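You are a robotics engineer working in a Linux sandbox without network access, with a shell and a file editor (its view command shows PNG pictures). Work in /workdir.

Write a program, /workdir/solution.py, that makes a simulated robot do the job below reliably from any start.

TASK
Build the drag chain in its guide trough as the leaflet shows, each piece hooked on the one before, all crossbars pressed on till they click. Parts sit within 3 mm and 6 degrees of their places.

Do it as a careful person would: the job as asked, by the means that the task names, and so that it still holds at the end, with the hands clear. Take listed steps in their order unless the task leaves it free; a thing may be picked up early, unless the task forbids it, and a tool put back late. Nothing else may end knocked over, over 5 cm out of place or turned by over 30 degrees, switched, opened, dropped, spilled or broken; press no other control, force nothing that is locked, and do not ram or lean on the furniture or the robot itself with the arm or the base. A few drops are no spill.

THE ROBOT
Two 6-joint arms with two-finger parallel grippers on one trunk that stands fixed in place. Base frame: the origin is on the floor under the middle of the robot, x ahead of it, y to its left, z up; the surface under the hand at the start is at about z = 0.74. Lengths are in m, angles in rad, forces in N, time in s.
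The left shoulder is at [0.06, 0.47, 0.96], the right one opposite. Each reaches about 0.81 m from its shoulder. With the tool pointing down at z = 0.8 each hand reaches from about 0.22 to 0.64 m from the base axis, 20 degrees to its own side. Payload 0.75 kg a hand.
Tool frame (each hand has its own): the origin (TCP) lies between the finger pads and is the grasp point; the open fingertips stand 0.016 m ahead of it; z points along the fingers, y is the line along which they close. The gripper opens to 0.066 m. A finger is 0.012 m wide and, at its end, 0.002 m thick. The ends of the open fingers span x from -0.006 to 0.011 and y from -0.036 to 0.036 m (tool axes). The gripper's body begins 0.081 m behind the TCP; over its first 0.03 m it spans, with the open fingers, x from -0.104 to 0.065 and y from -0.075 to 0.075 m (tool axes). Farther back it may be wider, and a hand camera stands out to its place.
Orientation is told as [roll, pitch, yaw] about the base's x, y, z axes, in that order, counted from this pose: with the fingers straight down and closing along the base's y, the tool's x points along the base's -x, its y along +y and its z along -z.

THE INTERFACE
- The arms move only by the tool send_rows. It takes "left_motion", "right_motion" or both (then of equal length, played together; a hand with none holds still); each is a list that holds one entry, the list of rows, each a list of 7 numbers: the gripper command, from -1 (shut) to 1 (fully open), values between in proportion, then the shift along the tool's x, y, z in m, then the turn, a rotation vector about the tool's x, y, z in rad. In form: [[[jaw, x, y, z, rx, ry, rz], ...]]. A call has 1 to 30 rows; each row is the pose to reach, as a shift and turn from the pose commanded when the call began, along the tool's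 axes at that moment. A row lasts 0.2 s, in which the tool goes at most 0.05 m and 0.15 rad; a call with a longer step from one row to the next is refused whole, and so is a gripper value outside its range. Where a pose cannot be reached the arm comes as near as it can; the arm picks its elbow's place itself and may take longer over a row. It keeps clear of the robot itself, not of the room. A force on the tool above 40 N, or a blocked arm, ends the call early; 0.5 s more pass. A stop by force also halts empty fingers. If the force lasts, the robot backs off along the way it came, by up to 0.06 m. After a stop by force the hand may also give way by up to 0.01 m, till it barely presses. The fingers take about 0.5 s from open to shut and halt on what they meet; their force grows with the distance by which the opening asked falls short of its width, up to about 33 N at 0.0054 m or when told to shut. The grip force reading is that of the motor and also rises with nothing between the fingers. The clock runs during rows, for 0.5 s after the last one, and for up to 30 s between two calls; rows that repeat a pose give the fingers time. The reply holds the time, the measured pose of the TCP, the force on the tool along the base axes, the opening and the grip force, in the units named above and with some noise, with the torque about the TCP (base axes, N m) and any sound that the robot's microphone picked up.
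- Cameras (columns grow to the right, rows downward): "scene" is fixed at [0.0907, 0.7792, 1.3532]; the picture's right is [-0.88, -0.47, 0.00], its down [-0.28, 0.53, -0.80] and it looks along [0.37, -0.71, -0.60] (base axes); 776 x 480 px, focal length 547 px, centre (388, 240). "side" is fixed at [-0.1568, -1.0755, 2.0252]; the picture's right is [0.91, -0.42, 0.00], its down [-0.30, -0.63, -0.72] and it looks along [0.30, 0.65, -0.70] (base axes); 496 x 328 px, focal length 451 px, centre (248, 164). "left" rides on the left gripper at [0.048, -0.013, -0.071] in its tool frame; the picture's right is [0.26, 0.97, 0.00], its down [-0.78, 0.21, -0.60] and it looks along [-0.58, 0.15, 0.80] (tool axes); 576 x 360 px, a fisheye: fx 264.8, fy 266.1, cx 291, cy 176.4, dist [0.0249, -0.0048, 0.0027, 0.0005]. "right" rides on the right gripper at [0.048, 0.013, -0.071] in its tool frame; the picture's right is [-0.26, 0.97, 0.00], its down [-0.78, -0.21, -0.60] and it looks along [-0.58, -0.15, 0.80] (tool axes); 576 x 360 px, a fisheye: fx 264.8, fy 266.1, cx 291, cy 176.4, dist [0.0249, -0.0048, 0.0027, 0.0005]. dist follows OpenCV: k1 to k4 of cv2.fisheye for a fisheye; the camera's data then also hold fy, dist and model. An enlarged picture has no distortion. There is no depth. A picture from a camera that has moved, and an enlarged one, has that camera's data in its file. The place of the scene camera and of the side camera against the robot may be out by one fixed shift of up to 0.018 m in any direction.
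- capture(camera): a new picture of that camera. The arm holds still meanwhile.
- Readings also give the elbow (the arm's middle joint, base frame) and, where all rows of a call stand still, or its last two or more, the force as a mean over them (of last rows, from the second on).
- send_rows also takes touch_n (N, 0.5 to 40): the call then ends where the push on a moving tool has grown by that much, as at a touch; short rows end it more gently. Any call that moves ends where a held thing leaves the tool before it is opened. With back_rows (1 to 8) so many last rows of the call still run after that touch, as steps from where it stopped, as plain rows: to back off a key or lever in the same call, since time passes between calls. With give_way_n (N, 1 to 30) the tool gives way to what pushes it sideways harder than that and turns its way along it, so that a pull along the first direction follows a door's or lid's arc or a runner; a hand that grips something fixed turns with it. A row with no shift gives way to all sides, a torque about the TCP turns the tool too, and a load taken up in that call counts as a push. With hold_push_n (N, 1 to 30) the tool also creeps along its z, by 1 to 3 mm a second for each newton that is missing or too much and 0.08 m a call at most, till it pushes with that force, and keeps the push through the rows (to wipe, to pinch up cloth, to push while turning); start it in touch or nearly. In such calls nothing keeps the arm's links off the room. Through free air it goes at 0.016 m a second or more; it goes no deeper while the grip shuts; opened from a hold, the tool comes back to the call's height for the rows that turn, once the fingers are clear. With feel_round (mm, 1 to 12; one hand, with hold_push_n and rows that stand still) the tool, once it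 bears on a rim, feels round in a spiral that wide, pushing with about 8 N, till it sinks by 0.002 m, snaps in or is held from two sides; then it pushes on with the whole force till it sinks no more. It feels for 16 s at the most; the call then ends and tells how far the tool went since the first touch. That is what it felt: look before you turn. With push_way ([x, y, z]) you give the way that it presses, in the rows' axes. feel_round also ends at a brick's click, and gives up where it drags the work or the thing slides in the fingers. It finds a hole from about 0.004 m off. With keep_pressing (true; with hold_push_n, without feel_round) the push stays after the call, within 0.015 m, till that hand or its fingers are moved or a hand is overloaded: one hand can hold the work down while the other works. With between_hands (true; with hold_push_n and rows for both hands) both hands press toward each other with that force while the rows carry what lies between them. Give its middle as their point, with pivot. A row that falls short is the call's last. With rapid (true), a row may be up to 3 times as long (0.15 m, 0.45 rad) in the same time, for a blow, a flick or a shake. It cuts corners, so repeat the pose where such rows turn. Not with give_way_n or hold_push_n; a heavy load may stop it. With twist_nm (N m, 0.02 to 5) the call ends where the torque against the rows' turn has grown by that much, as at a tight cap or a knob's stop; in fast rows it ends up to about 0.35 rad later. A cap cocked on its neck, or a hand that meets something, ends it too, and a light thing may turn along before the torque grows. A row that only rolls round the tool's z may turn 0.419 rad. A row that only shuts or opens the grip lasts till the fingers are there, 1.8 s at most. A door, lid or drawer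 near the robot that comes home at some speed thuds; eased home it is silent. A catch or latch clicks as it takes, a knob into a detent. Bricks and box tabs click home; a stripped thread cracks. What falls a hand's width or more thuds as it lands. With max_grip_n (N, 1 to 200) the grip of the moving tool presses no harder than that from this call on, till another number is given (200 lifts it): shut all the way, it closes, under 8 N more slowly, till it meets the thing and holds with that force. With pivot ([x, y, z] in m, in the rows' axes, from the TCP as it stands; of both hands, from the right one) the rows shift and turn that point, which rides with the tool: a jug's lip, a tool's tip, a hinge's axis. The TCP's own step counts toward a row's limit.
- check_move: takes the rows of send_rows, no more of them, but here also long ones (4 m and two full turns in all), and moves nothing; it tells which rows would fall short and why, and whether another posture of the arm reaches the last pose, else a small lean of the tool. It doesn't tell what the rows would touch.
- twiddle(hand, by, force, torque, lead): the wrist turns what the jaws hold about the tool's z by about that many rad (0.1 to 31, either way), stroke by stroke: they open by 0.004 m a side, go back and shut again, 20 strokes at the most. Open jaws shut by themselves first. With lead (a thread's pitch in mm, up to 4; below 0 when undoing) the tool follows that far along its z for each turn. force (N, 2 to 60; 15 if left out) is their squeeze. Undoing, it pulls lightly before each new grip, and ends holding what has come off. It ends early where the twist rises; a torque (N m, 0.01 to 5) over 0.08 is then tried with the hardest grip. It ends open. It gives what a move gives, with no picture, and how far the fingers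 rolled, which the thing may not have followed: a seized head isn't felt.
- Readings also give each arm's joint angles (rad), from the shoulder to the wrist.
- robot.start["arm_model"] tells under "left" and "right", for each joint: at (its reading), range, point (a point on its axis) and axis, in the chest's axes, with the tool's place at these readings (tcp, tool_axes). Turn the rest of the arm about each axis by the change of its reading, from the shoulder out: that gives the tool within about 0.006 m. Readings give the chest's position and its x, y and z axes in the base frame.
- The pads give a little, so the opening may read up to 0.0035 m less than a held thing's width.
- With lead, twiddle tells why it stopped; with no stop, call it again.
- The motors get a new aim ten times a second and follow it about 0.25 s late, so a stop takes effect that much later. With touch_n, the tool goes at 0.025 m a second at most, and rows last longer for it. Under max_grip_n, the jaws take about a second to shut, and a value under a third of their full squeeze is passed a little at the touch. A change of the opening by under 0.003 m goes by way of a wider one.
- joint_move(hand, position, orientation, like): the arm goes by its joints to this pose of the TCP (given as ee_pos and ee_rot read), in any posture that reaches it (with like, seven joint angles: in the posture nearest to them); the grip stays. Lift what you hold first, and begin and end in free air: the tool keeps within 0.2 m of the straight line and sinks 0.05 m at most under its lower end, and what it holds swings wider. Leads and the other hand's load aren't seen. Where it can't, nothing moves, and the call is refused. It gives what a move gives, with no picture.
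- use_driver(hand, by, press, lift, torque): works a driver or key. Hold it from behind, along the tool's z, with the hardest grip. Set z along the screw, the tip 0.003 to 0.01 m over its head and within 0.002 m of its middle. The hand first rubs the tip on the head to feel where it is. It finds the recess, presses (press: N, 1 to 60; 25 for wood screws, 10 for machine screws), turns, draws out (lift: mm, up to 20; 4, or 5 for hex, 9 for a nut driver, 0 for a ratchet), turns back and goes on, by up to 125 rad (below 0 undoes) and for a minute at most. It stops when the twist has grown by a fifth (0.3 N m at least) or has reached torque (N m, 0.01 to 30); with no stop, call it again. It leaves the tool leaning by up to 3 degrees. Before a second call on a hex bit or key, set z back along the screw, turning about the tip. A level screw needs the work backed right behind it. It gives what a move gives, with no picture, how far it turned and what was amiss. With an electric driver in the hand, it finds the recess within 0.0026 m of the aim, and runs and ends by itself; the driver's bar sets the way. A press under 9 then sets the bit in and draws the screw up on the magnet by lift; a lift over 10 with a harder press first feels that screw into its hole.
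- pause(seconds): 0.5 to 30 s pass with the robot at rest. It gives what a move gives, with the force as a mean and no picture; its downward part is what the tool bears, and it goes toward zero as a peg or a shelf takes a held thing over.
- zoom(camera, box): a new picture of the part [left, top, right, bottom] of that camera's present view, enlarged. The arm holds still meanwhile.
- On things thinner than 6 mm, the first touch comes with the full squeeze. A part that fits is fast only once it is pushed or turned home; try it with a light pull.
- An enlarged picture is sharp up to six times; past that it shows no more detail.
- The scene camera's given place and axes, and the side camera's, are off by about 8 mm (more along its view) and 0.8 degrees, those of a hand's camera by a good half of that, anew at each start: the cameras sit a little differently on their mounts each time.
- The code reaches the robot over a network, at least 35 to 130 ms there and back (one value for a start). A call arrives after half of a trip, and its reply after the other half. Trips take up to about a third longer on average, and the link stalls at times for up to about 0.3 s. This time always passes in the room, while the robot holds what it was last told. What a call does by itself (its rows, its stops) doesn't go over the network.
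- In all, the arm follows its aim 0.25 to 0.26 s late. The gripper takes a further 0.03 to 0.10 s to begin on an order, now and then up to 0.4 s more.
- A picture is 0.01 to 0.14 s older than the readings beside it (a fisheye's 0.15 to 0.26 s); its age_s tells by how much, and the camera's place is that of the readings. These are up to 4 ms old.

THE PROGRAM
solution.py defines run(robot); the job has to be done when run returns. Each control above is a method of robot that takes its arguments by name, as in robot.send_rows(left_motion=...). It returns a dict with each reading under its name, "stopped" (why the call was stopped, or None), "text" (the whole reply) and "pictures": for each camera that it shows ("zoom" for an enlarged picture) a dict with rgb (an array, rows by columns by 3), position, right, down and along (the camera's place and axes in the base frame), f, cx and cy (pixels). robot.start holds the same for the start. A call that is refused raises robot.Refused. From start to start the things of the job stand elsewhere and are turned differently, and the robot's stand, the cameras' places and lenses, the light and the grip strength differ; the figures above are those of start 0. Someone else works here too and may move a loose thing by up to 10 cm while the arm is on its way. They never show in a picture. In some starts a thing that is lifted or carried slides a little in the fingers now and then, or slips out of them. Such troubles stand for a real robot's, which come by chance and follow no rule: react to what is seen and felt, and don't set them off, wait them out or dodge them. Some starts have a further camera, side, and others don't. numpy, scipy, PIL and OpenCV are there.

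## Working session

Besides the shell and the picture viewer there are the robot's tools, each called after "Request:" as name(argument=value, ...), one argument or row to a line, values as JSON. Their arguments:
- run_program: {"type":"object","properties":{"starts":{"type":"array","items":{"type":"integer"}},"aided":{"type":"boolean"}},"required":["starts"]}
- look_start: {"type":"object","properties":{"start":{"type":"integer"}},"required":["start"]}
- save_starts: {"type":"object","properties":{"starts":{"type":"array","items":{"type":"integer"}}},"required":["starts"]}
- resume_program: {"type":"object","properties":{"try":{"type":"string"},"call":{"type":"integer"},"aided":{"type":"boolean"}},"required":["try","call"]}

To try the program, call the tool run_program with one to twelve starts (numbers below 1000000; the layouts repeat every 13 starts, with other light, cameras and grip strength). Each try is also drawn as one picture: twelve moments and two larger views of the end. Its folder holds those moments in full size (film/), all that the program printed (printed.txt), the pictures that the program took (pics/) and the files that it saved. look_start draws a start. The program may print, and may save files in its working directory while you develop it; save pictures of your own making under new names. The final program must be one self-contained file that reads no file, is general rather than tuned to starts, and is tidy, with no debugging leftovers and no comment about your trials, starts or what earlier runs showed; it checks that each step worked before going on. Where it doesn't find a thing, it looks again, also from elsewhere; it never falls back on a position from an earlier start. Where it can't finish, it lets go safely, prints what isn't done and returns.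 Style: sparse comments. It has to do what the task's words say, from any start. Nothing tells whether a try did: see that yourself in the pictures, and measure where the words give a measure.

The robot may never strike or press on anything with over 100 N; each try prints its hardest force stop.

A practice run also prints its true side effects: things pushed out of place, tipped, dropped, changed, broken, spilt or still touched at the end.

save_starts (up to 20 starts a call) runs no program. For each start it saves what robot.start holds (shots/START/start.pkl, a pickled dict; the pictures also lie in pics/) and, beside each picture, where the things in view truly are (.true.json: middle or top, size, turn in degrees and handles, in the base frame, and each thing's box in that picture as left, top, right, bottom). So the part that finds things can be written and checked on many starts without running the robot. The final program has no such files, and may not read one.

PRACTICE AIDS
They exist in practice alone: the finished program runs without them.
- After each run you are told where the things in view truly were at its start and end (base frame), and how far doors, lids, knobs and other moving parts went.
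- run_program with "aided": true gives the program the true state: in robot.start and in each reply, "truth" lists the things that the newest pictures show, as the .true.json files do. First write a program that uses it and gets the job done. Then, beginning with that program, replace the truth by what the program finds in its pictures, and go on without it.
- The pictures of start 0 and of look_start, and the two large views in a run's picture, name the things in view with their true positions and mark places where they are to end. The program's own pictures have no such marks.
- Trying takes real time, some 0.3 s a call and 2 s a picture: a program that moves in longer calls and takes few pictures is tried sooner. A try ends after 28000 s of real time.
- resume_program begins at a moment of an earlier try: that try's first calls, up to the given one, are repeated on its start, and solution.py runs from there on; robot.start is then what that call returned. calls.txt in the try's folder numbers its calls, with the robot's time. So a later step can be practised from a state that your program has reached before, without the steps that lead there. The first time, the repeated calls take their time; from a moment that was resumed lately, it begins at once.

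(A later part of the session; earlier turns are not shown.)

View /workdir/pics/m0.png

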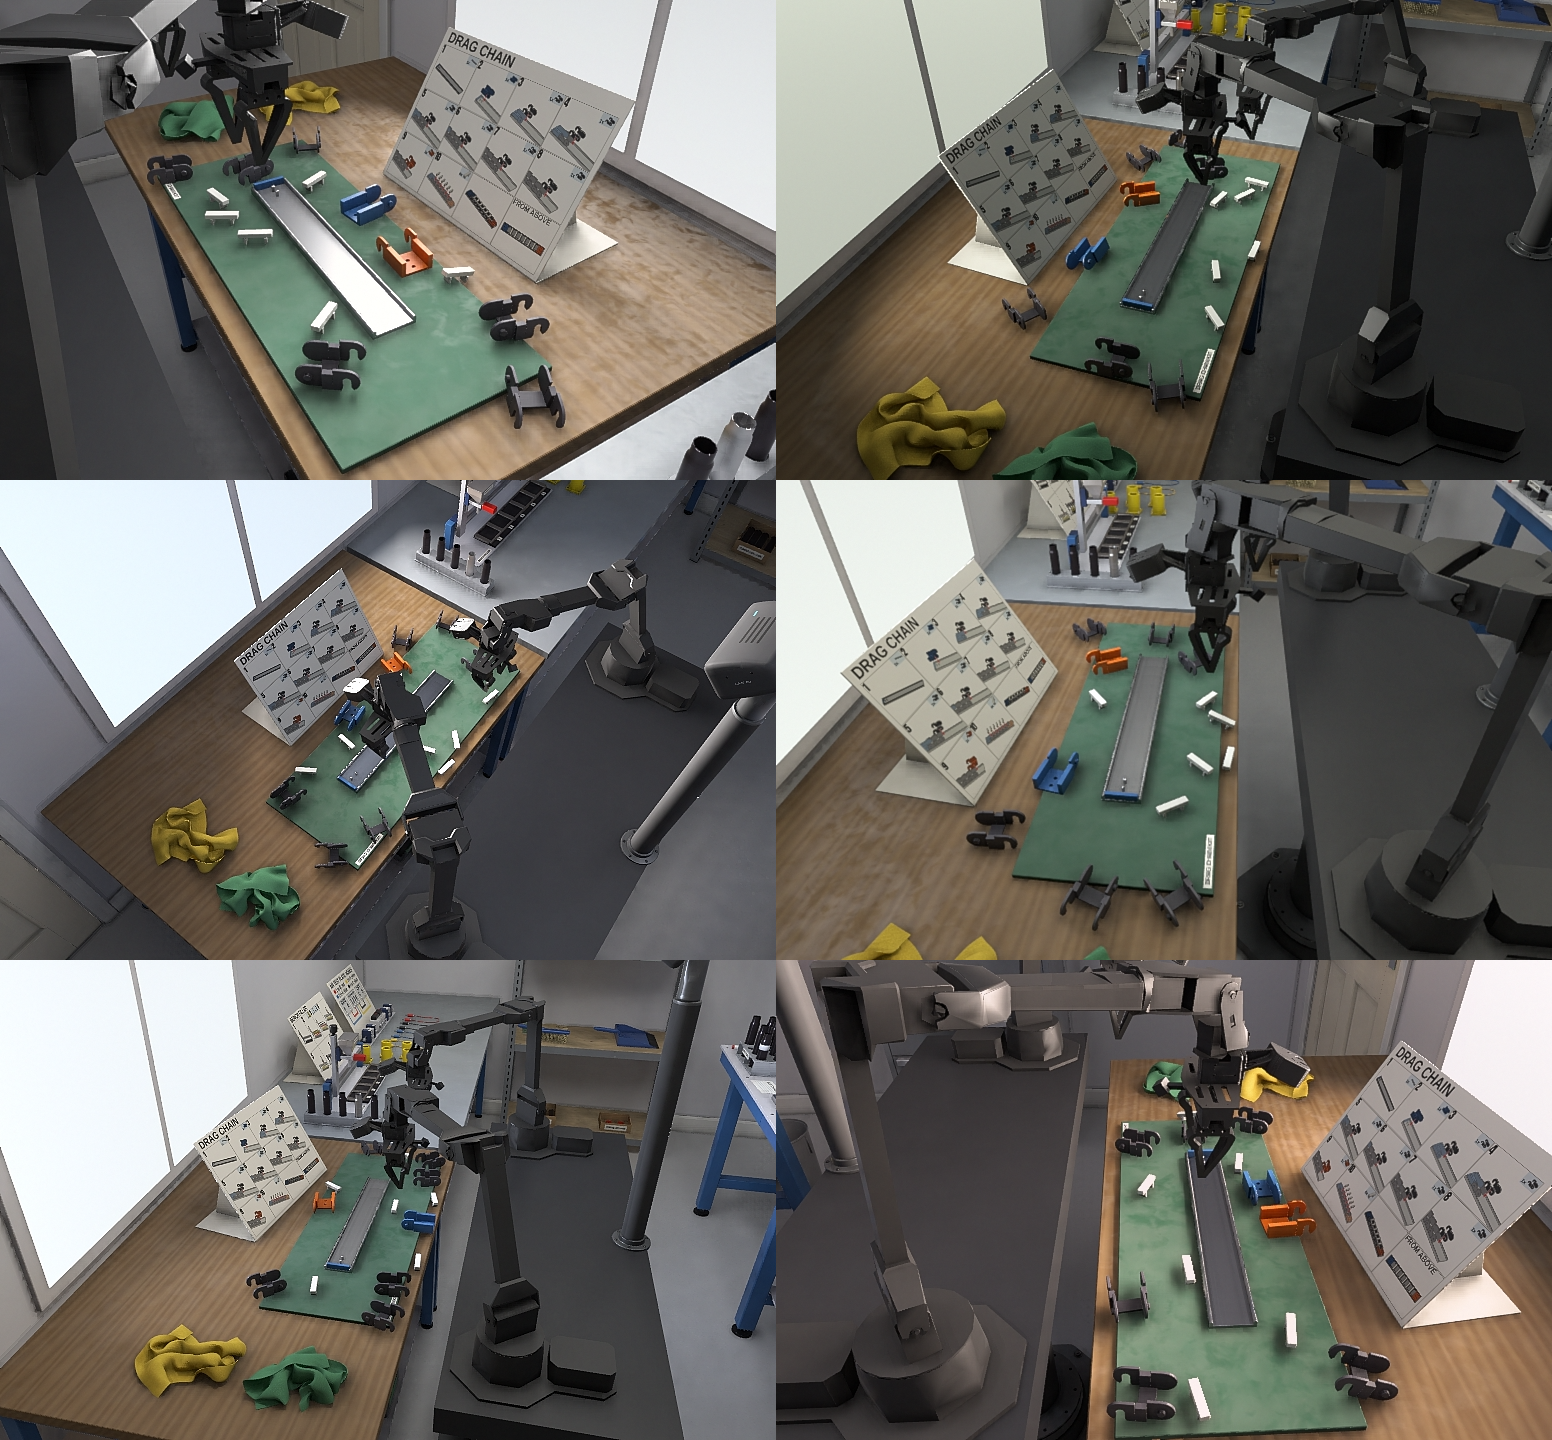

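View /workdir/pics/m1.png

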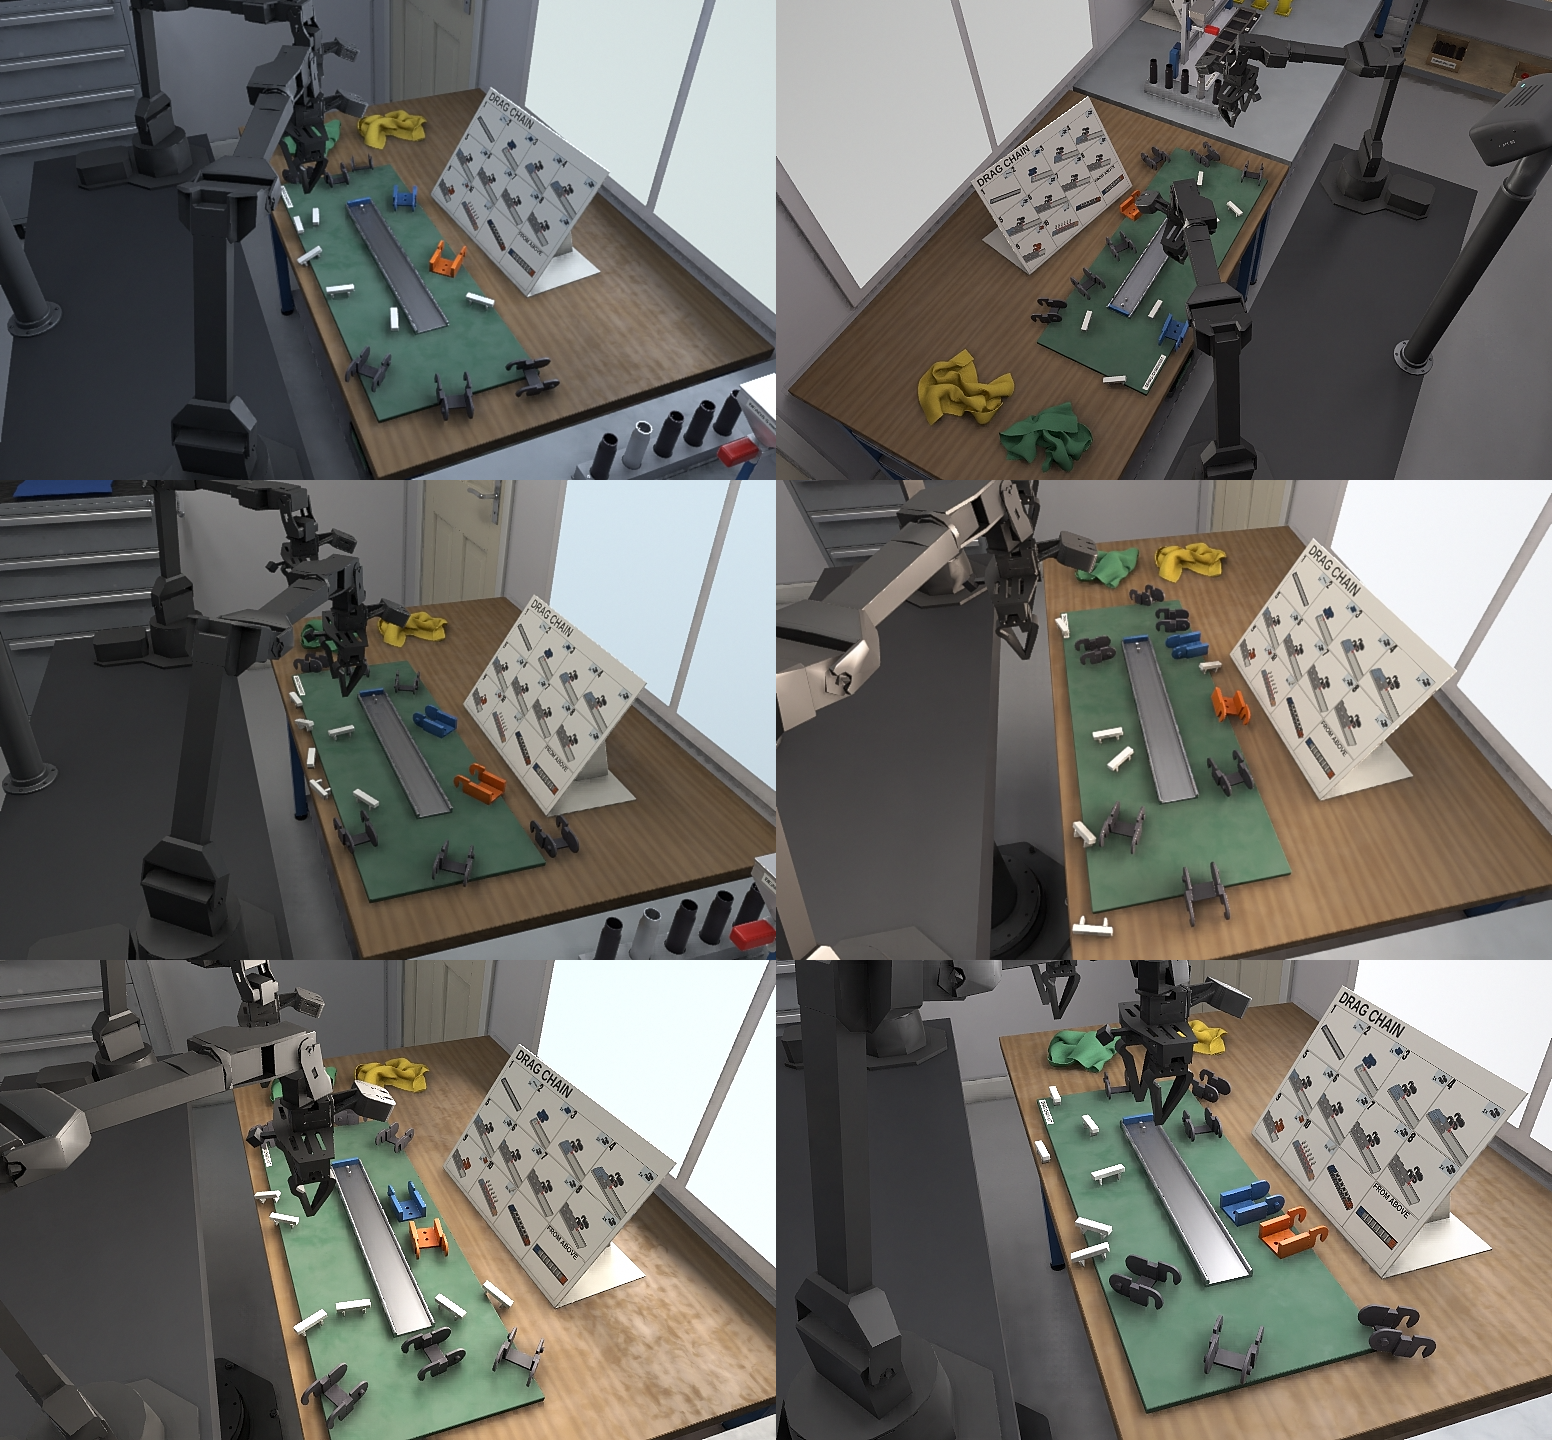

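```bash
cd /workdir && python3 -c "
import json,glob
for i in range(13):
    seen={}
    for f in glob.glob(f'shots/{i}/pics/*.true.json'):
        for t in json.load(open(f))['things']:
            seen[(t['name'],tuple(t['centre']))]=t
    print('start',i,len(seen))
    for k in sorted(seen):
        t=seen[k]; print('  ',t['name'][:22].ljust(22),t['centre'],t['size'] if 'trough' in t['name'] or 'board' in t['name'] or i==1 else '',t['yaw'],t['tilt'])
"
```

```text
start 0 16
   blue anchor bracket    [0.542, 0.108, 0.767]  -52.0 0
   chain kit board        [0.42, 0.035, 0.745] [0.78, 0.31, 0.01] -90.0 0
   guide trough           [0.432, 0.035, 0.76] [0.456, 0.07, 0.02] -90.0 0
   loose chain link       [0.309, -0.367, 0.764]  -178.0 16
   loose chain link       [0.318, 0.312, 0.767]  50.0 0
   loose chain link       [0.34, -0.186, 0.767]  -176.0 0
   loose chain link       [0.448, 0.332, 0.767]  -41.0 0
   loose chain link       [0.467, -0.295, 0.767]  42.0 0
   loose chain link       [0.561, 0.397, 0.767]  -126.0 0
   orange end bracket     [0.544, -0.024, 0.767]  -86.0 0
   white crossbar         [0.274, 0.2, 0.76]  -21.0 0
   white crossbar         [0.329, -0.088, 0.76]  -98.0 0
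   white crossbar         [0.361, 0.451, 0.75]  -49.0 0
   white crossbar         [0.364, 0.193, 0.76]  -164.0 0
   white crossbar         [0.574, -0.189, 0.755]  -93.0 18
   white crossbar         [0.607, -0.255, 0.747]  -178.0 90
start 1 16
   blue anchor bracket    [0.606, 0.098, 0.767] [0.087, 0.056, 0.034] 9.0 0
   chain kit board        [0.47, 0.035, 0.745] [0.78, 0.31, 0.01] -90.0 0
   guide trough           [0.482, 0.035, 0.76] [0.456, 0.07, 0.02] -90.0 0
   loose chain link       [0.338, 0.403, 0.767] [0.084, 0.056, 0.034] -14.0 0
   loose chain link       [0.371, -0.219, 0.767] [0.084, 0.056, 0.034] 143.0 0
   loose chain link       [0.47, 0.329, 0.767] [0.084, 0.056, 0.034] 14.0 0
   loose chain link       [0.559, -0.388, 0.762] [0.084, 0.056, 0.034] 64.0 10
   loose chain link       [0.617, 0.383, 0.767] [0.084, 0.056, 0.034] -113.0 0
   loose chain link       [0.627, -0.268, 0.767] [0.084, 0.056, 0.034] 164.0 0
   orange end bracket     [0.582, -0.055, 0.767] [0.084, 0.056, 0.034] -92.0 0
   white crossbar         [0.369, 0.193, 0.76] [0.013, 0.056, 0.021] 59.0 0
   white crossbar         [0.383, 0.257, 0.76] [0.013, 0.056, 0.021] 11.0 0
   white crossbar         [0.397, 0.11, 0.76] [0.013, 0.056, 0.021] 61.0 0
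   white crossbar         [0.404, -0.132, 0.76] [0.013, 0.056, 0.021] -54.0 0
   white crossbar         [0.559, 0.225, 0.76] [0.013, 0.056, 0.021] -65.0 0
   white crossbar         [0.625, -0.139, 0.755] [0.013, 0.056, 0.021] -89.0 18
start 2 16
   blue anchor bracket    [0.632, 0.2, 0.765]  84.0 19
   chain kit board        [0.47, 0.085, 0.745] [0.78, 0.31, 0.01] -90.0 0
   guide trough           [0.482, 0.085, 0.76] [0.456, 0.07, 0.02] -90.0 0
   loose chain link       [0.371, 0.479, 0.767]  113.0 18
   loose chain link       [0.474, -0.2, 0.767]  -156.0 0
   loose chain link       [0.477, 0.45, 0.767]  -178.0 0
   loose chain link       [0.578, -0.327, 0.763]  78.0 12
   loose chain link       [0.649, -0.205, 0.762]  -35.0 11
   loose chain link       [0.681, 0.377, 0.757]  144.0 0
   orange end bracket     [0.601, -0.042, 0.767]  -149.0 0
   white crossbar         [0.307, 0.073, 0.75]  176.0 0
   white crossbar         [0.336, 0.302, 0.76]  40.0 0
   white crossbar         [0.351, -0.172, 0.76]  80.0 0
   white crossbar         [0.365, 0.173, 0.76]  -162.0 0
   white crossbar         [0.367, -0.11, 0.76]  146.0 0
   white crossbar         [0.42, -0.076, 0.76]  163.0 0
start 3 16
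   blue anchor bracket    [0.611, 0.091, 0.767]  99.0 0
   chain kit board        [0.47, 0.035, 0.745] [0.78, 0.31, 0.01] -90.0 0
   guide trough           [0.482, 0.035, 0.76] [0.456, 0.07, 0.02] -90.0 0
   loose chain link       [0.345, 0.31, 0.767]  153.0 0
   loose chain link       [0.387, 0.439, 0.764]  -142.0 13
   loose chain link       [0.427, -0.287, 0.767]  168.0 0
   loose chain link       [0.586, 0.376, 0.767]  79.0 0
   loose chain link       [0.593, -0.37, 0.764]  107.0 14
   loose chain link       [0.669, -0.238, 0.757]  115.0 0
   orange end bracket     [0.61, -0.13, 0.767]  -18.0 0
   white crossbar         [0.302, 0.057, 0.75]  172.0 0
   white crossbar         [0.327, -0.025, 0.76]  -137.0 0
   white crossbar         [0.329, -0.207, 0.76]  170.0 0
   white crossbar         [0.378, 0.05, 0.76]  -71.0 0
   white crossbar         [0.563, 0.161, 0.76]  -98.0 0
   white crossbar         [0.593, 0.296, 0.76]  -57.0 0
start 4 16
   blue anchor bracket    [0.607, 0.209, 0.767]  -100.0 0
   chain kit board        [0.47, 0.035, 0.745] [0.78, 0.31, 0.01] -90.0 0
   guide trough           [0.482, 0.035, 0.76] [0.456, 0.07, 0.02] -90.0 0
   loose chain link       [0.373, 0.438, 0.764]  130.0 13
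   loose chain link       [0.382, -0.174, 0.767]  -53.0 0
   loose chain link       [0.475, -0.28, 0.767]  86.0 0
   loose chain link       [0.492, 0.454, 0.762]  -108.0 10
   loose chain link       [0.662, -0.293, 0.76]  -46.0 8
   loose chain link       [0.675, 0.348, 0.757]  4.0 0
   orange end bracket     [0.587, -0.149, 0.767]  -150.0 0
   white crossbar         [0.299, 0.136, 0.75]  171.0 0
   white crossbar         [0.318, 0.026, 0.755]  79.0 18
   white crossbar         [0.349, -0.027, 0.76]  -36.0 0
   white crossbar         [0.352, 0.167, 0.76]  -132.0 0
   white crossbar         [0.392, 0.273, 0.76]  -56.0 0
   white crossbar         [0.578, -0.006, 0.76]  40.0 0
start 5 16
   blue anchor bracket    [0.325, -0.076, 0.767]  1.0 0
   chain kit board        [0.47, -0.065, 0.745] [0.78, 0.31, 0.01] -90.0 0
   guide trough           [0.482, -0.065, 0.76] [0.456, 0.07, 0.02] -90.0 0
   loose chain link       [0.335, 0.313, 0.767]  -14.0 0
   loose chain link       [0.336, 0.201, 0.767]  6.0 0
   loose chain link       [0.341, -0.316, 0.767]  -169.0 0
   loose chain link       [0.348, -0.426, 0.767]  -145.0 0
   loose chain link       [0.55, -0.477, 0.762]  -54.0 11
   loose chain link       [0.627, 0.263, 0.767]  -140.0 0
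   orange end bracket     [0.6, -0.112, 0.767]  -77.0 0
   white crossbar         [0.296, 0.089, 0.75]  -174.0 0
   white crossbar         [0.302, -0.216, 0.75]  17.0 0
   white crossbar         [0.402, -0.138, 0.76]  4.0 0
   white crossbar         [0.447, -0.472, 0.747]  -89.0 90
   white crossbar         [0.516, 0.244, 0.76]  -168.0 0
   white crossbar         [0.602, -0.206, 0.76]  -118.0 0
start 6 16
   blue anchor bracket    [0.532, -0.024, 0.767]  -87.0 0
   chain kit board        [0.42, -0.115, 0.745] [0.78, 0.31, 0.01] -90.0 0
   guide trough           [0.432, -0.115, 0.76] [0.456, 0.07, 0.02] -90.0 0
   loose chain link       [0.282, -0.29, 0.767]  -82.0 0
   loose chain link       [0.301, -0.458, 0.767]  -7.0 0
   loose chain link       [0.301, 0.152, 0.767]  159.0 0
   loose chain link       [0.425, 0.2, 0.767]  -95.0 0
   loose chain link       [0.557, 0.233, 0.767]  -27.0 0
   loose chain link       [0.587, -0.438, 0.764]  -8.0 15
   orange end bracket     [0.559, -0.118, 0.767]  -175.0 0
   white crossbar         [0.316, -0.002, 0.76]  -25.0 0
   white crossbar         [0.37, -0.468, 0.76]  10.0 0
   white crossbar         [0.376, -0.235, 0.76]  -176.0 0
   white crossbar         [0.42, 0.28, 0.755]  -124.0 18
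   white crossbar         [0.501, 0.065, 0.76]  -12.0 0
   white crossbar         [0.509, -0.364, 0.76]  -11.0 0
start 7 16
   blue anchor bracket    [0.591, 0.23, 0.767]  -113.0 0
   chain kit board        [0.47, 0.035, 0.745] [0.78, 0.31, 0.01] -90.0 0
   guide trough           [0.482, 0.035, 0.76] [0.456, 0.07, 0.02] -90.0 0
   loose chain link       [0.334, -0.255, 0.767]  44.0 0
   loose chain link       [0.377, 0.431, 0.766]  119.0 16
   loose chain link       [0.451, -0.363, 0.765]  -103.0 17
   loose chain link       [0.464, 0.393, 0.767]  -90.0 0
   loose chain link       [0.546, 0.43, 0.766]  75.0 18
   loose chain link       [0.599, -0.369, 0.764]  -6.0 15
   orange end bracket     [0.595, -0.016, 0.767]  -134.0 0
   white crossbar         [0.32, 0.103, 0.755]  -80.0 18
   white crossbar         [0.321, 0.215, 0.76]  -3.0 0
   white crossbar         [0.346, -0.034, 0.76]  -100.0 0
   white crossbar         [0.367, 0.233, 0.76]  -15.0 0
   white crossbar         [0.419, -0.153, 0.76]  -19.0 0
   white crossbar         [0.599, -0.161, 0.76]  -136.0 0
start 8 16
   blue anchor bracket    [0.328, 0.158, 0.767]  96.0 0
   chain kit board        [0.47, -0.065, 0.745] [0.78, 0.31, 0.01] -90.0 0
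   guide trough           [0.482, -0.065, 0.76] [0.456, 0.07, 0.02] -90.0 0
   loose chain link       [0.363, -0.444, 0.767]  -78.0 0
   loose chain link       [0.521, -0.449, 0.767]  156.0 0
   loose chain link       [0.58, -0.022, 0.767]  -32.0 0
   loose chain link       [0.596, 0.126, 0.767]  -19.0 0
   loose chain link       [0.639, 0.24, 0.764]  -163.0 14
   loose chain link       [0.656, -0.372, 0.76]  -23.0 8
   orange end bracket     [0.611, -0.174, 0.767]  77.0 0
   white crossbar         [0.355, -0.289, 0.76]  -116.0 0
   white crossbar         [0.395, 0.33, 0.755]  -67.0 18
   white crossbar         [0.4, 0.116, 0.76]  0.0 0
   white crossbar         [0.402, -0.232, 0.76]  -115.0 0
   white crossbar         [0.492, -0.349, 0.76]  -161.0 0
   white crossbar         [0.537, 0.225, 0.76]  -165.0 0
start 9 16
   blue anchor bracket    [0.583, 0.098, 0.767]  122.0 0
   chain kit board        [0.47, 0.035, 0.745] [0.78, 0.31, 0.01] -90.0 0
   guide trough           [0.482, 0.035, 0.76] [0.456, 0.07, 0.02] -90.0 0
   loose chain link       [0.329, -0.213, 0.767]  -82.0 0
   loose chain link       [0.376, 0.451, 0.763]  -43.0 10
   loose chain link       [0.467, -0.33, 0.767]  56.0 0
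   loose chain link       [0.477, 0.388, 0.767]  -91.0 0
   loose chain link       [0.577, 0.281, 0.767]  -114.0 0
   loose chain link       [0.665, -0.308, 0.757]  -90.0 0
   orange end bracket     [0.591, -0.141, 0.767]  -57.0 0
   white crossbar         [0.296, 0.044, 0.75]  166.0 0
   white crossbar         [0.298, -0.051, 0.747]  -163.0 90
   white crossbar         [0.304, 0.289, 0.75]  11.0 0
   white crossbar         [0.305, 0.172, 0.755]  27.0 18
   white crossbar         [0.368, -0.128, 0.76]  -150.0 0
   white crossbar         [0.375, 0.11, 0.76]  98.0 0
start 10 16
   blue anchor bracket    [0.591, 0.21, 0.767]  -173.0 0
   chain kit board        [0.47, 0.035, 0.745] [0.78, 0.31, 0.01] -90.0 0
   guide trough           [0.482, 0.035, 0.76] [0.456, 0.07, 0.02] -90.0 0
   loose chain link       [0.381, -0.233, 0.767]  64.0 0
   loose chain link       [0.386, 0.234, 0.767]  8.0 0
   loose chain link       [0.48, -0.366, 0.764]  90.0 18
   loose chain link       [0.543, 0.436, 0.765]  -60.0 14
   loose chain link       [0.582, 0.313, 0.767]  -11.0 0
   loose chain link       [0.583, -0.163, 0.767]  -81.0 0
   orange end bracket     [0.633, 0.0, 0.765]  85.0 17
   white crossbar         [0.315, -0.374, 0.747]  74.0 90
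   white crossbar         [0.315, -0.231, 0.757]  -163.0 31
   white crossbar         [0.318, 0.341, 0.76]  -162.0 0
   white crossbar         [0.381, -0.026, 0.76]  -87.0 0
   white crossbar         [0.396, -0.091, 0.76]  129.0 0
   white crossbar         [0.627, 0.136, 0.755]  -68.0 18
start 11 16
   blue anchor bracket    [0.566, -0.048, 0.767]  90.0 0
   chain kit board        [0.47, -0.115, 0.745] [0.78, 0.31, 0.01] -90.0 0
   guide trough           [0.482, -0.115, 0.76] [0.456, 0.07, 0.02] -90.0 0
   loose chain link       [0.337, -0.419, 0.767]  30.0 0
   loose chain link       [0.344, 0.264, 0.767]  24.0 0
   loose chain link       [0.494, -0.396, 0.767]  9.0 0
   loose chain link       [0.539, 0.296, 0.763]  174.0 12
   loose chain link       [0.615, -0.44, 0.767]  43.0 0
   loose chain link       [0.615, 0.165, 0.767]  37.0 0
   orange end bracket     [0.57, -0.167, 0.767]  81.0 0
   white crossbar         [0.308, 0.054, 0.755]  56.0 18
   white crossbar         [0.327, -0.285, 0.76]  -67.0 0
   white crossbar         [0.327, -0.032, 0.76]  -123.0 0
   white crossbar         [0.4, -0.274, 0.76]  82.0 0
   white crossbar         [0.55, -0.323, 0.76]  29.0 0
   white crossbar         [0.636, -0.318, 0.755]  35.0 18
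start 12 16
   blue anchor bracket    [0.58, -0.151, 0.767]  7.0 0
   chain kit board        [0.47, -0.065, 0.745] [0.78, 0.31, 0.01] -90.0 0
   guide trough           [0.482, -0.065, 0.76] [0.456, 0.07, 0.02] -90.0 0
   loose chain link       [0.368, -0.271, 0.767]  134.0 0
   loose chain link       [0.435, -0.417, 0.767]  -128.0 0
   loose chain link       [0.483, 0.304, 0.767]  86.0 0
   loose chain link       [0.586, 0.099, 0.767]  87.0 0
   loose chain link       [0.639, -0.448, 0.764]  165.0 14
   loose chain link       [0.66, 0.254, 0.76]  -57.0 8
   orange end bracket     [0.606, -0.237, 0.767]  -170.0 0
   white crossbar         [0.293, 0.114, 0.75]  -174.0 0
   white crossbar         [0.314, -0.186, 0.755]  -102.0 18
   white crossbar         [0.329, -0.136, 0.76]  -132.0 0
   white crossbar         [0.35, 0.301, 0.76]  -179.0 0
   white crossbar         [0.384, -0.003, 0.76]  101.0 0
   white crossbar         [0.391, 0.163, 0.76]  -172.0 0
```

```bash
cd /workdir && cat > solution.py <<'EOF'
def run(robot):
    print([m for m in dir(robot) if not m.startswith('_')])
    boxes=[[380,20,640,290],[410,45,540,125],[500,65,630,165],[395,90,520,170],[380,130,510,230],[450,180,580,270],
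           [330,175,440,285],[290,290,400,400],[470,280,580,440],[190,160,320,250]]
    for b in boxes:
        r=robot.zoom(camera='scene',box=b)
        p=r['pictures']['zoom']
        print(b,{k:(v.shape if k=='rgb' else v) for k,v in p.items()}, r.get('time_s'))
    print(r['text'])
    print(robot.start.get('truth'))
EOF
```

```text
(no output)
```

Request:
run_program(
  starts=[1],
  aided=true,
)

```text
start 1: the program ran to its end; ended at 1 s after 10 calls; force stops 0; side effects: none; picture: runs/002_start1/film.png
truly, at the start (base frame, m): blue anchor bracket middle [0.606, 0.098, 0.767], turned 9.0 degrees; orange end bracket middle [0.582, -0.055, 0.767], turned -92.0 degrees; loose chain link middle [0.338, 0.403, 0.767], turned -14.0 degrees; loose chain link middle [0.47, 0.329, 0.767], turned 14.0 degrees; loose chain link middle [0.617, 0.383, 0.767], turned -113.0 degrees; loose chain link middle [0.371, -0.219, 0.767], turned 143.0 degrees; loose chain link middle [0.559, -0.388, 0.762], turned 64.0 degrees; loose chain link middle [0.627, -0.268, 0.767], turned 164.0 degrees; white crossbar middle [0.383, 0.257, 0.76], turned 11.0 degrees; white crossbar middle [0.369, 0.193, 0.76], turned 59.0 degrees; white crossbar middle [0.559, 0.225, 0.76], turned -65.0 degrees; white crossbar middle [0.397, 0.11, 0.76], turned 61.0 degrees; white crossbar middle [0.625, -0.139, 0.755], turned -89.0 degrees; white crossbar middle [0.404, -0.132, 0.76], turned -54.0 degrees; guide trough middle [0.482, 0.035, 0.76], turned -90.0 degrees; chain kit board middle [0.47, 0.035, 0.745], turned -90.0 degrees
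truly, at the end (base frame, m): blue anchor bracket middle [0.606, 0.098, 0.767], turned 9.0 degrees; orange end bracket middle [0.582, -0.055, 0.767], turned -92.0 degrees; loose chain link middle [0.338, 0.403, 0.767], turned -14.0 degrees; loose chain link middle [0.47, 0.329, 0.767], turned 14.0 degrees; loose chain link middle [0.617, 0.383, 0.767], turned -113.0 degrees; loose chain link middle [0.371, -0.219, 0.767], turned 143.0 degrees; loose chain link middle [0.559, -0.388, 0.762], turned 64.0 degrees; loose chain link middle [0.627, -0.268, 0.767], turned 164.0 degrees; white crossbar middle [0.383, 0.257, 0.76], turned 11.0 degrees; white crossbar middle [0.369, 0.193, 0.76], turned 59.0 degrees; white crossbar middle [0.559, 0.225, 0.76], turned -65.0 degrees; white crossbar middle [0.397, 0.11, 0.76], turned 61.0 degrees; white crossbar middle [0.625, -0.139, 0.755], turned -89.0 degrees; white crossbar middle [0.404, -0.132, 0.76], turned -54.0 degrees; guide trough middle [0.482, 0.035, 0.76], turned -90.0 degrees; chain kit board middle [0.47, 0.035, 0.745], turned -90.0 degrees
4136,  0.7113, -0.5684]), 'f': 3516.8, 'cx': 1097.3, 'cy': 426.7, 'age_s': 0.081, 'rgb': (480, 776, 3)} None
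5.33 times; it has an f, cx and cy of its own
[{'name': 'blue anchor bracket', 'centre': [0.606, 0.098, 0.767], 'size': [0.087, 0.056, 0.034], 'yaw': 9.0, 'tilt': 0, 'foot_top_z': [0.75, 0.784]}, {'name': 'orange end bracket', 'centre': [0.582, -0.055, 0.767], 'size': [0.084, 0.056, 0.034], 'yaw': -92.0, 'tilt': 0, 'foot_top_z': [0.75, 0.784]}, {'name': 'loose chain link', 'centre': [0.338, 0.403, 0.767], 'size': [0.084, 0.056, 0.034], 'yaw': -14.0, 'tilt': 0, 'foot_top_z': [0.75, 0.784]}, {'name': 'loose chain link', 'centre': [0.47, 0.329, 0.767], 'size': [0.084, 0.056, 0.034], 'yaw': 14.0, 'tilt': 0, 'foot_top_z': [0.75, 0.784]}, {'name': 'loose chain link', 'centre': [0.617, 0.383, 0.767], 'size': [0.084, 0.056, 0.034], 'yaw': -113.0, 'tilt': 0, 'foot_top_z': [0.75, 0.784]}, {'name': 'loose chain link', 'centre': [0.371, -0.219, 0.767], 'size': [0.084, 0.056, 0.034], 'yaw': 143.0, 'tilt': 0, 'foot_top_z': [0.75, 0.784]}, {'name': 'loose chain link', 'centre': [0.559, -0.388, 0.762], 'size': [0.084, 0.056, 0.034], 'yaw': 64.0, 'tilt': 10, 'foot_top_z': [0.737, 0.787]}, {'name': 'loose chain link', 'centre': [0.627, -0.268, 0.767], 'size': [0.084, 0.056, 0.034], 'yaw': 164.0, 'tilt': 0, 'foot_top_z': [0.75, 0.784]}, {'name': 'white crossbar', 'centre': [0.383, 0.257, 0.76], 'size': [0.013, 0.056, 0.021], 'yaw': 11.0, 'tilt': 0, 'foot_top_z': [0.75, 0.771]}, {'name': 'white crossbar', 'centre': [0.369, 0.193, 0.76], 'size': [0.013, 0.056, 0.021], 'yaw': 59.0, 'tilt': 0, 'foot_top_z': [0.75, 0.771]}, {'name': 'white crossbar', 'centre': [0.559, 0.225, 0.76], 'size': [0.013, 0.056, 0.021], 'yaw': -65.0, 'tilt': 0, 'foot_top_z': [0.75, 0.771]}, {'name': 'white crossbar', 'centre': [0.397, 0.11, 0.76], 'size': [0.013, 0.056, 0.021], 'yaw': 61.0, 'tilt': 0, 'foot_top_z': [0.75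, 0.771]}, {'name': 'white crossbar', 'centre': [0.625, -0.139, 0.755], 'size': [0.013, 0.056, 0.021], 'yaw': -89.0, 'tilt': 18, 'foot_top_z': [0.737, 0.774]}, {'name': 'white crossbar', 'centre': [0.404, -0.132, 0.76], 'size': [0.013, 0.056, 0.021], 'yaw': -54.0, 'tilt': 0, 'foot_top_z': [0.75, 0.771]}, {'name': 'guide trough', 'centre': [0.482, 0.035, 0.76], 'size': [0.456, 0.07, 0.02], 'yaw': -90.0, 'tilt': 0, 'foot_top_z': [0.75, 0.77]}, {'name': 'chain kit board', 'centre': [0.47, 0.035, 0.745], 'size': [0.78, 0.31, 0.01], 'yaw': -90.0, 'tilt': 0, 'foot_top_z': [0.74, 0.75]}]
```

```bash
cd /workdir && ls -R runs/002_start1 | head -50; head -c 2500 runs/002_start1/printed.txt; cat runs/002_start1/calls.txt
```

```text
runs/002_start1:
calls.txt
film
film.png
pics
printed.txt
solution.py

runs/002_start1/film:
00_0s.png
01_0s.png
02_0s.png
03_0s.png
04_0s.png
05_0s.png
06_1s.png
07_1s.png
08_1s.png
09_1s.png
10_1s.png
11_1s.png

runs/002_start1/pics:
000_left.json
000_left.png
000_right.json
000_right.png
000_scene.json
000_scene.png
000_side.json
000_side.png
001_zoom.json
001_zoom.png
002_zoom.json
002_zoom.png
003_zoom.json
003_zoom.png
004_zoom.json
004_zoom.png
005_zoom.json
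005_zoom.png
006_zoom.json
006_zoom.png
007_zoom.json
007_zoom.png
008_zoom.json
008_zoom.png
009_zoom.json
009_zoom.png
010_zoom.json
['Refused', 'start']
[380, 20, 640, 290] {'position': array([ 0.1329, -0.7536,  1.3725]), 'right': array([ 0.8645, -0.5027,  0.    ]), 'down': array([-0.2857, -0.4913, -0.8228]), 'along': array([ 0.4136,  0.7113, -0.5684]), 'f': 1172.3, 'cx': 171.1, 'cy': 391.1, 'age_s': 0.064, 'rgb': (480, 776, 3)} None
[410, 45, 540, 125] {'position': array([ 0.1329, -0.7536,  1.3725]), 'right': array([ 0.8645, -0.5027,  0.    ]), 'down': array([-0.2857, -0.4913, -0.8228]), 'along': array([ 0.4136,  0.7113, -0.5684]), 'f': 3936.1, 'cx': -131.3, 'cy': 1165.2, 'age_s': 0.107, 'rgb': (480, 776, 3)} None
[500, 65, 630, 165] {'position': array([ 0.1329, -0.7536,  1.3725]), 'right': array([ 0.8645, -0.5027,  0.    ]), 'down': array([-0.2857, -0.4913, -0.8228]), 'along': array([ 0.4136,  0.7113, -0.5684]), 'f': 3165.1, 'cx': -461.6, 'cy': 840.0, 'age_s': 0.101, 'rgb': (480, 776, 3)} None
[395, 90, 520, 170] {'position': array([ 0.1329, -0.7536,  1.3725]), 'right': array([ 0.8645, -0.5027,  0.    ]), 'down': array([-0.2857, -0.4913, -0.8228]), 'along': array([ 0.4136,  0.7113, -0.5684]), 'f': 3956.4, 'cx': -29.0, 'cy': 900.0, 'age_s': 0.084, 'rgb': (480, 776, 3)} None
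[380, 130, 510, 230] {'position': array([ 0.1329, -0.7536,  1.3725]), 'right': array([ 0.8645, -0.5027,  0.    ]), 'down': array([-0.2857, -0.4913, -0.8228]), 'along': array([ 0.4136,  0.7113, -0.5684]), 'f': 3165.1, 'cx': 114.4, 'cy': 528.0, 'age_s': 0.057, 'rgb': (480, 776, 3)} None
[450, 180, 580, 270] {'position': array([ 0.1329, -0.7536,  1.3725]), 'right': array([ 0.8645, -0.5027,  0.    ]), 'down': array([-0.2857, -0.4913, -0.8228]), 'along': array([ 0.4136,  0.7113, -0.5684]), 'f': 3516.8, 'cx': -289.3, 'cy': 320.0, 'age_s': 0.051, 'rgb': (480, 776, 3)} None
[330, 175, 440, 285] {'position': array([ 0.1329, -0.7536,  1.3725]), 'right': array([ 0.8645, -0.5027,  0.    ]), 'down': array([-0.2857, -0.4913, -0.8228]), 'along': array([ 0.4136,  0.7113, -0.5684]), 'f': 2877.4, 'cx': 401.1, 'cy': 283.6, 'age_s': 0.101, 'rgb': (480, 776, 3)} None
[290, 290, 400, 400] {'position': array([ 0.1329, -0.7536,  1.3725]), 'right': array([ 0.8645, -0.5027,  0.    ]), 'down': array([-0.2857, -0.4913, -0.8228]), 'along': array([ 0.4136,  0.7113, -0.5684]), 'f': 2877.4, 'cx': 575.6, 'cy': -218.2, 'age_s': 0.084, 'rgb': (480, 776, 3)} None
[470, 280, 580, 440] {'position': array([ 0.1329, -0.7536,  1.3725]), 'right': array([ 0.8645, -0.5027,  0.    ]), 'down': array([-0.2857, -0.4913, -0.8228]), 'along': array([ 0.4136,  0.7111 0.1 s zoom
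2 0.2 s zoom
3 0.2 s zoom
4 0.3 s zoom
5 0.5 s zoom
6 0.6 s zoom
7 0.6 s zoom
8 0.7 s zoom
9 0.7 s zoom
10 0.8 s zoom
```

```bash
cd /workdir && mkdir -p dev && cat > dev/mos.py <<'EOF'
import sys,cv2,numpy as np
def mos(files,out,cols=2,scale=1.0):
    ims=[cv2.imread(f) if isinstance(f,str) else f for f in files]
    h=max(i.shape[0] for i in ims); w=max(i.shape[1] for i in ims)
    ims=[cv2.copyMakeBorder(i,0,h-i.shape[0],0,w-i.shape[1],0) for i in ims]
    while len(ims)%cols: ims.append(ims[0]*0)
    m=np.vstack([np.hstack(ims[i:i+cols]) for i in range(0,len(ims),cols)])
    if scale!=1: m=cv2.resize(m,None,fx=scale,fy=scale,interpolation=cv2.INTER_AREA if scale<1 else cv2.INTER_CUBIC)
    cv2.imwrite(out,m)
if __name__=='__main__':
    mos(sys.argv[4:],sys.argv[1],int(sys.argv[2]),float(sys.argv[3]))
EOF
P=runs/002_start1/pics; python3 dev/mos.py pics/a.png 2 1 $P/00[1-6]_zoom.png; python3 dev/mos.py pics/b.png 2 1 $P/00[7-9]_zoom.png $P/010_zoom.png
```

```text
(no output)
```

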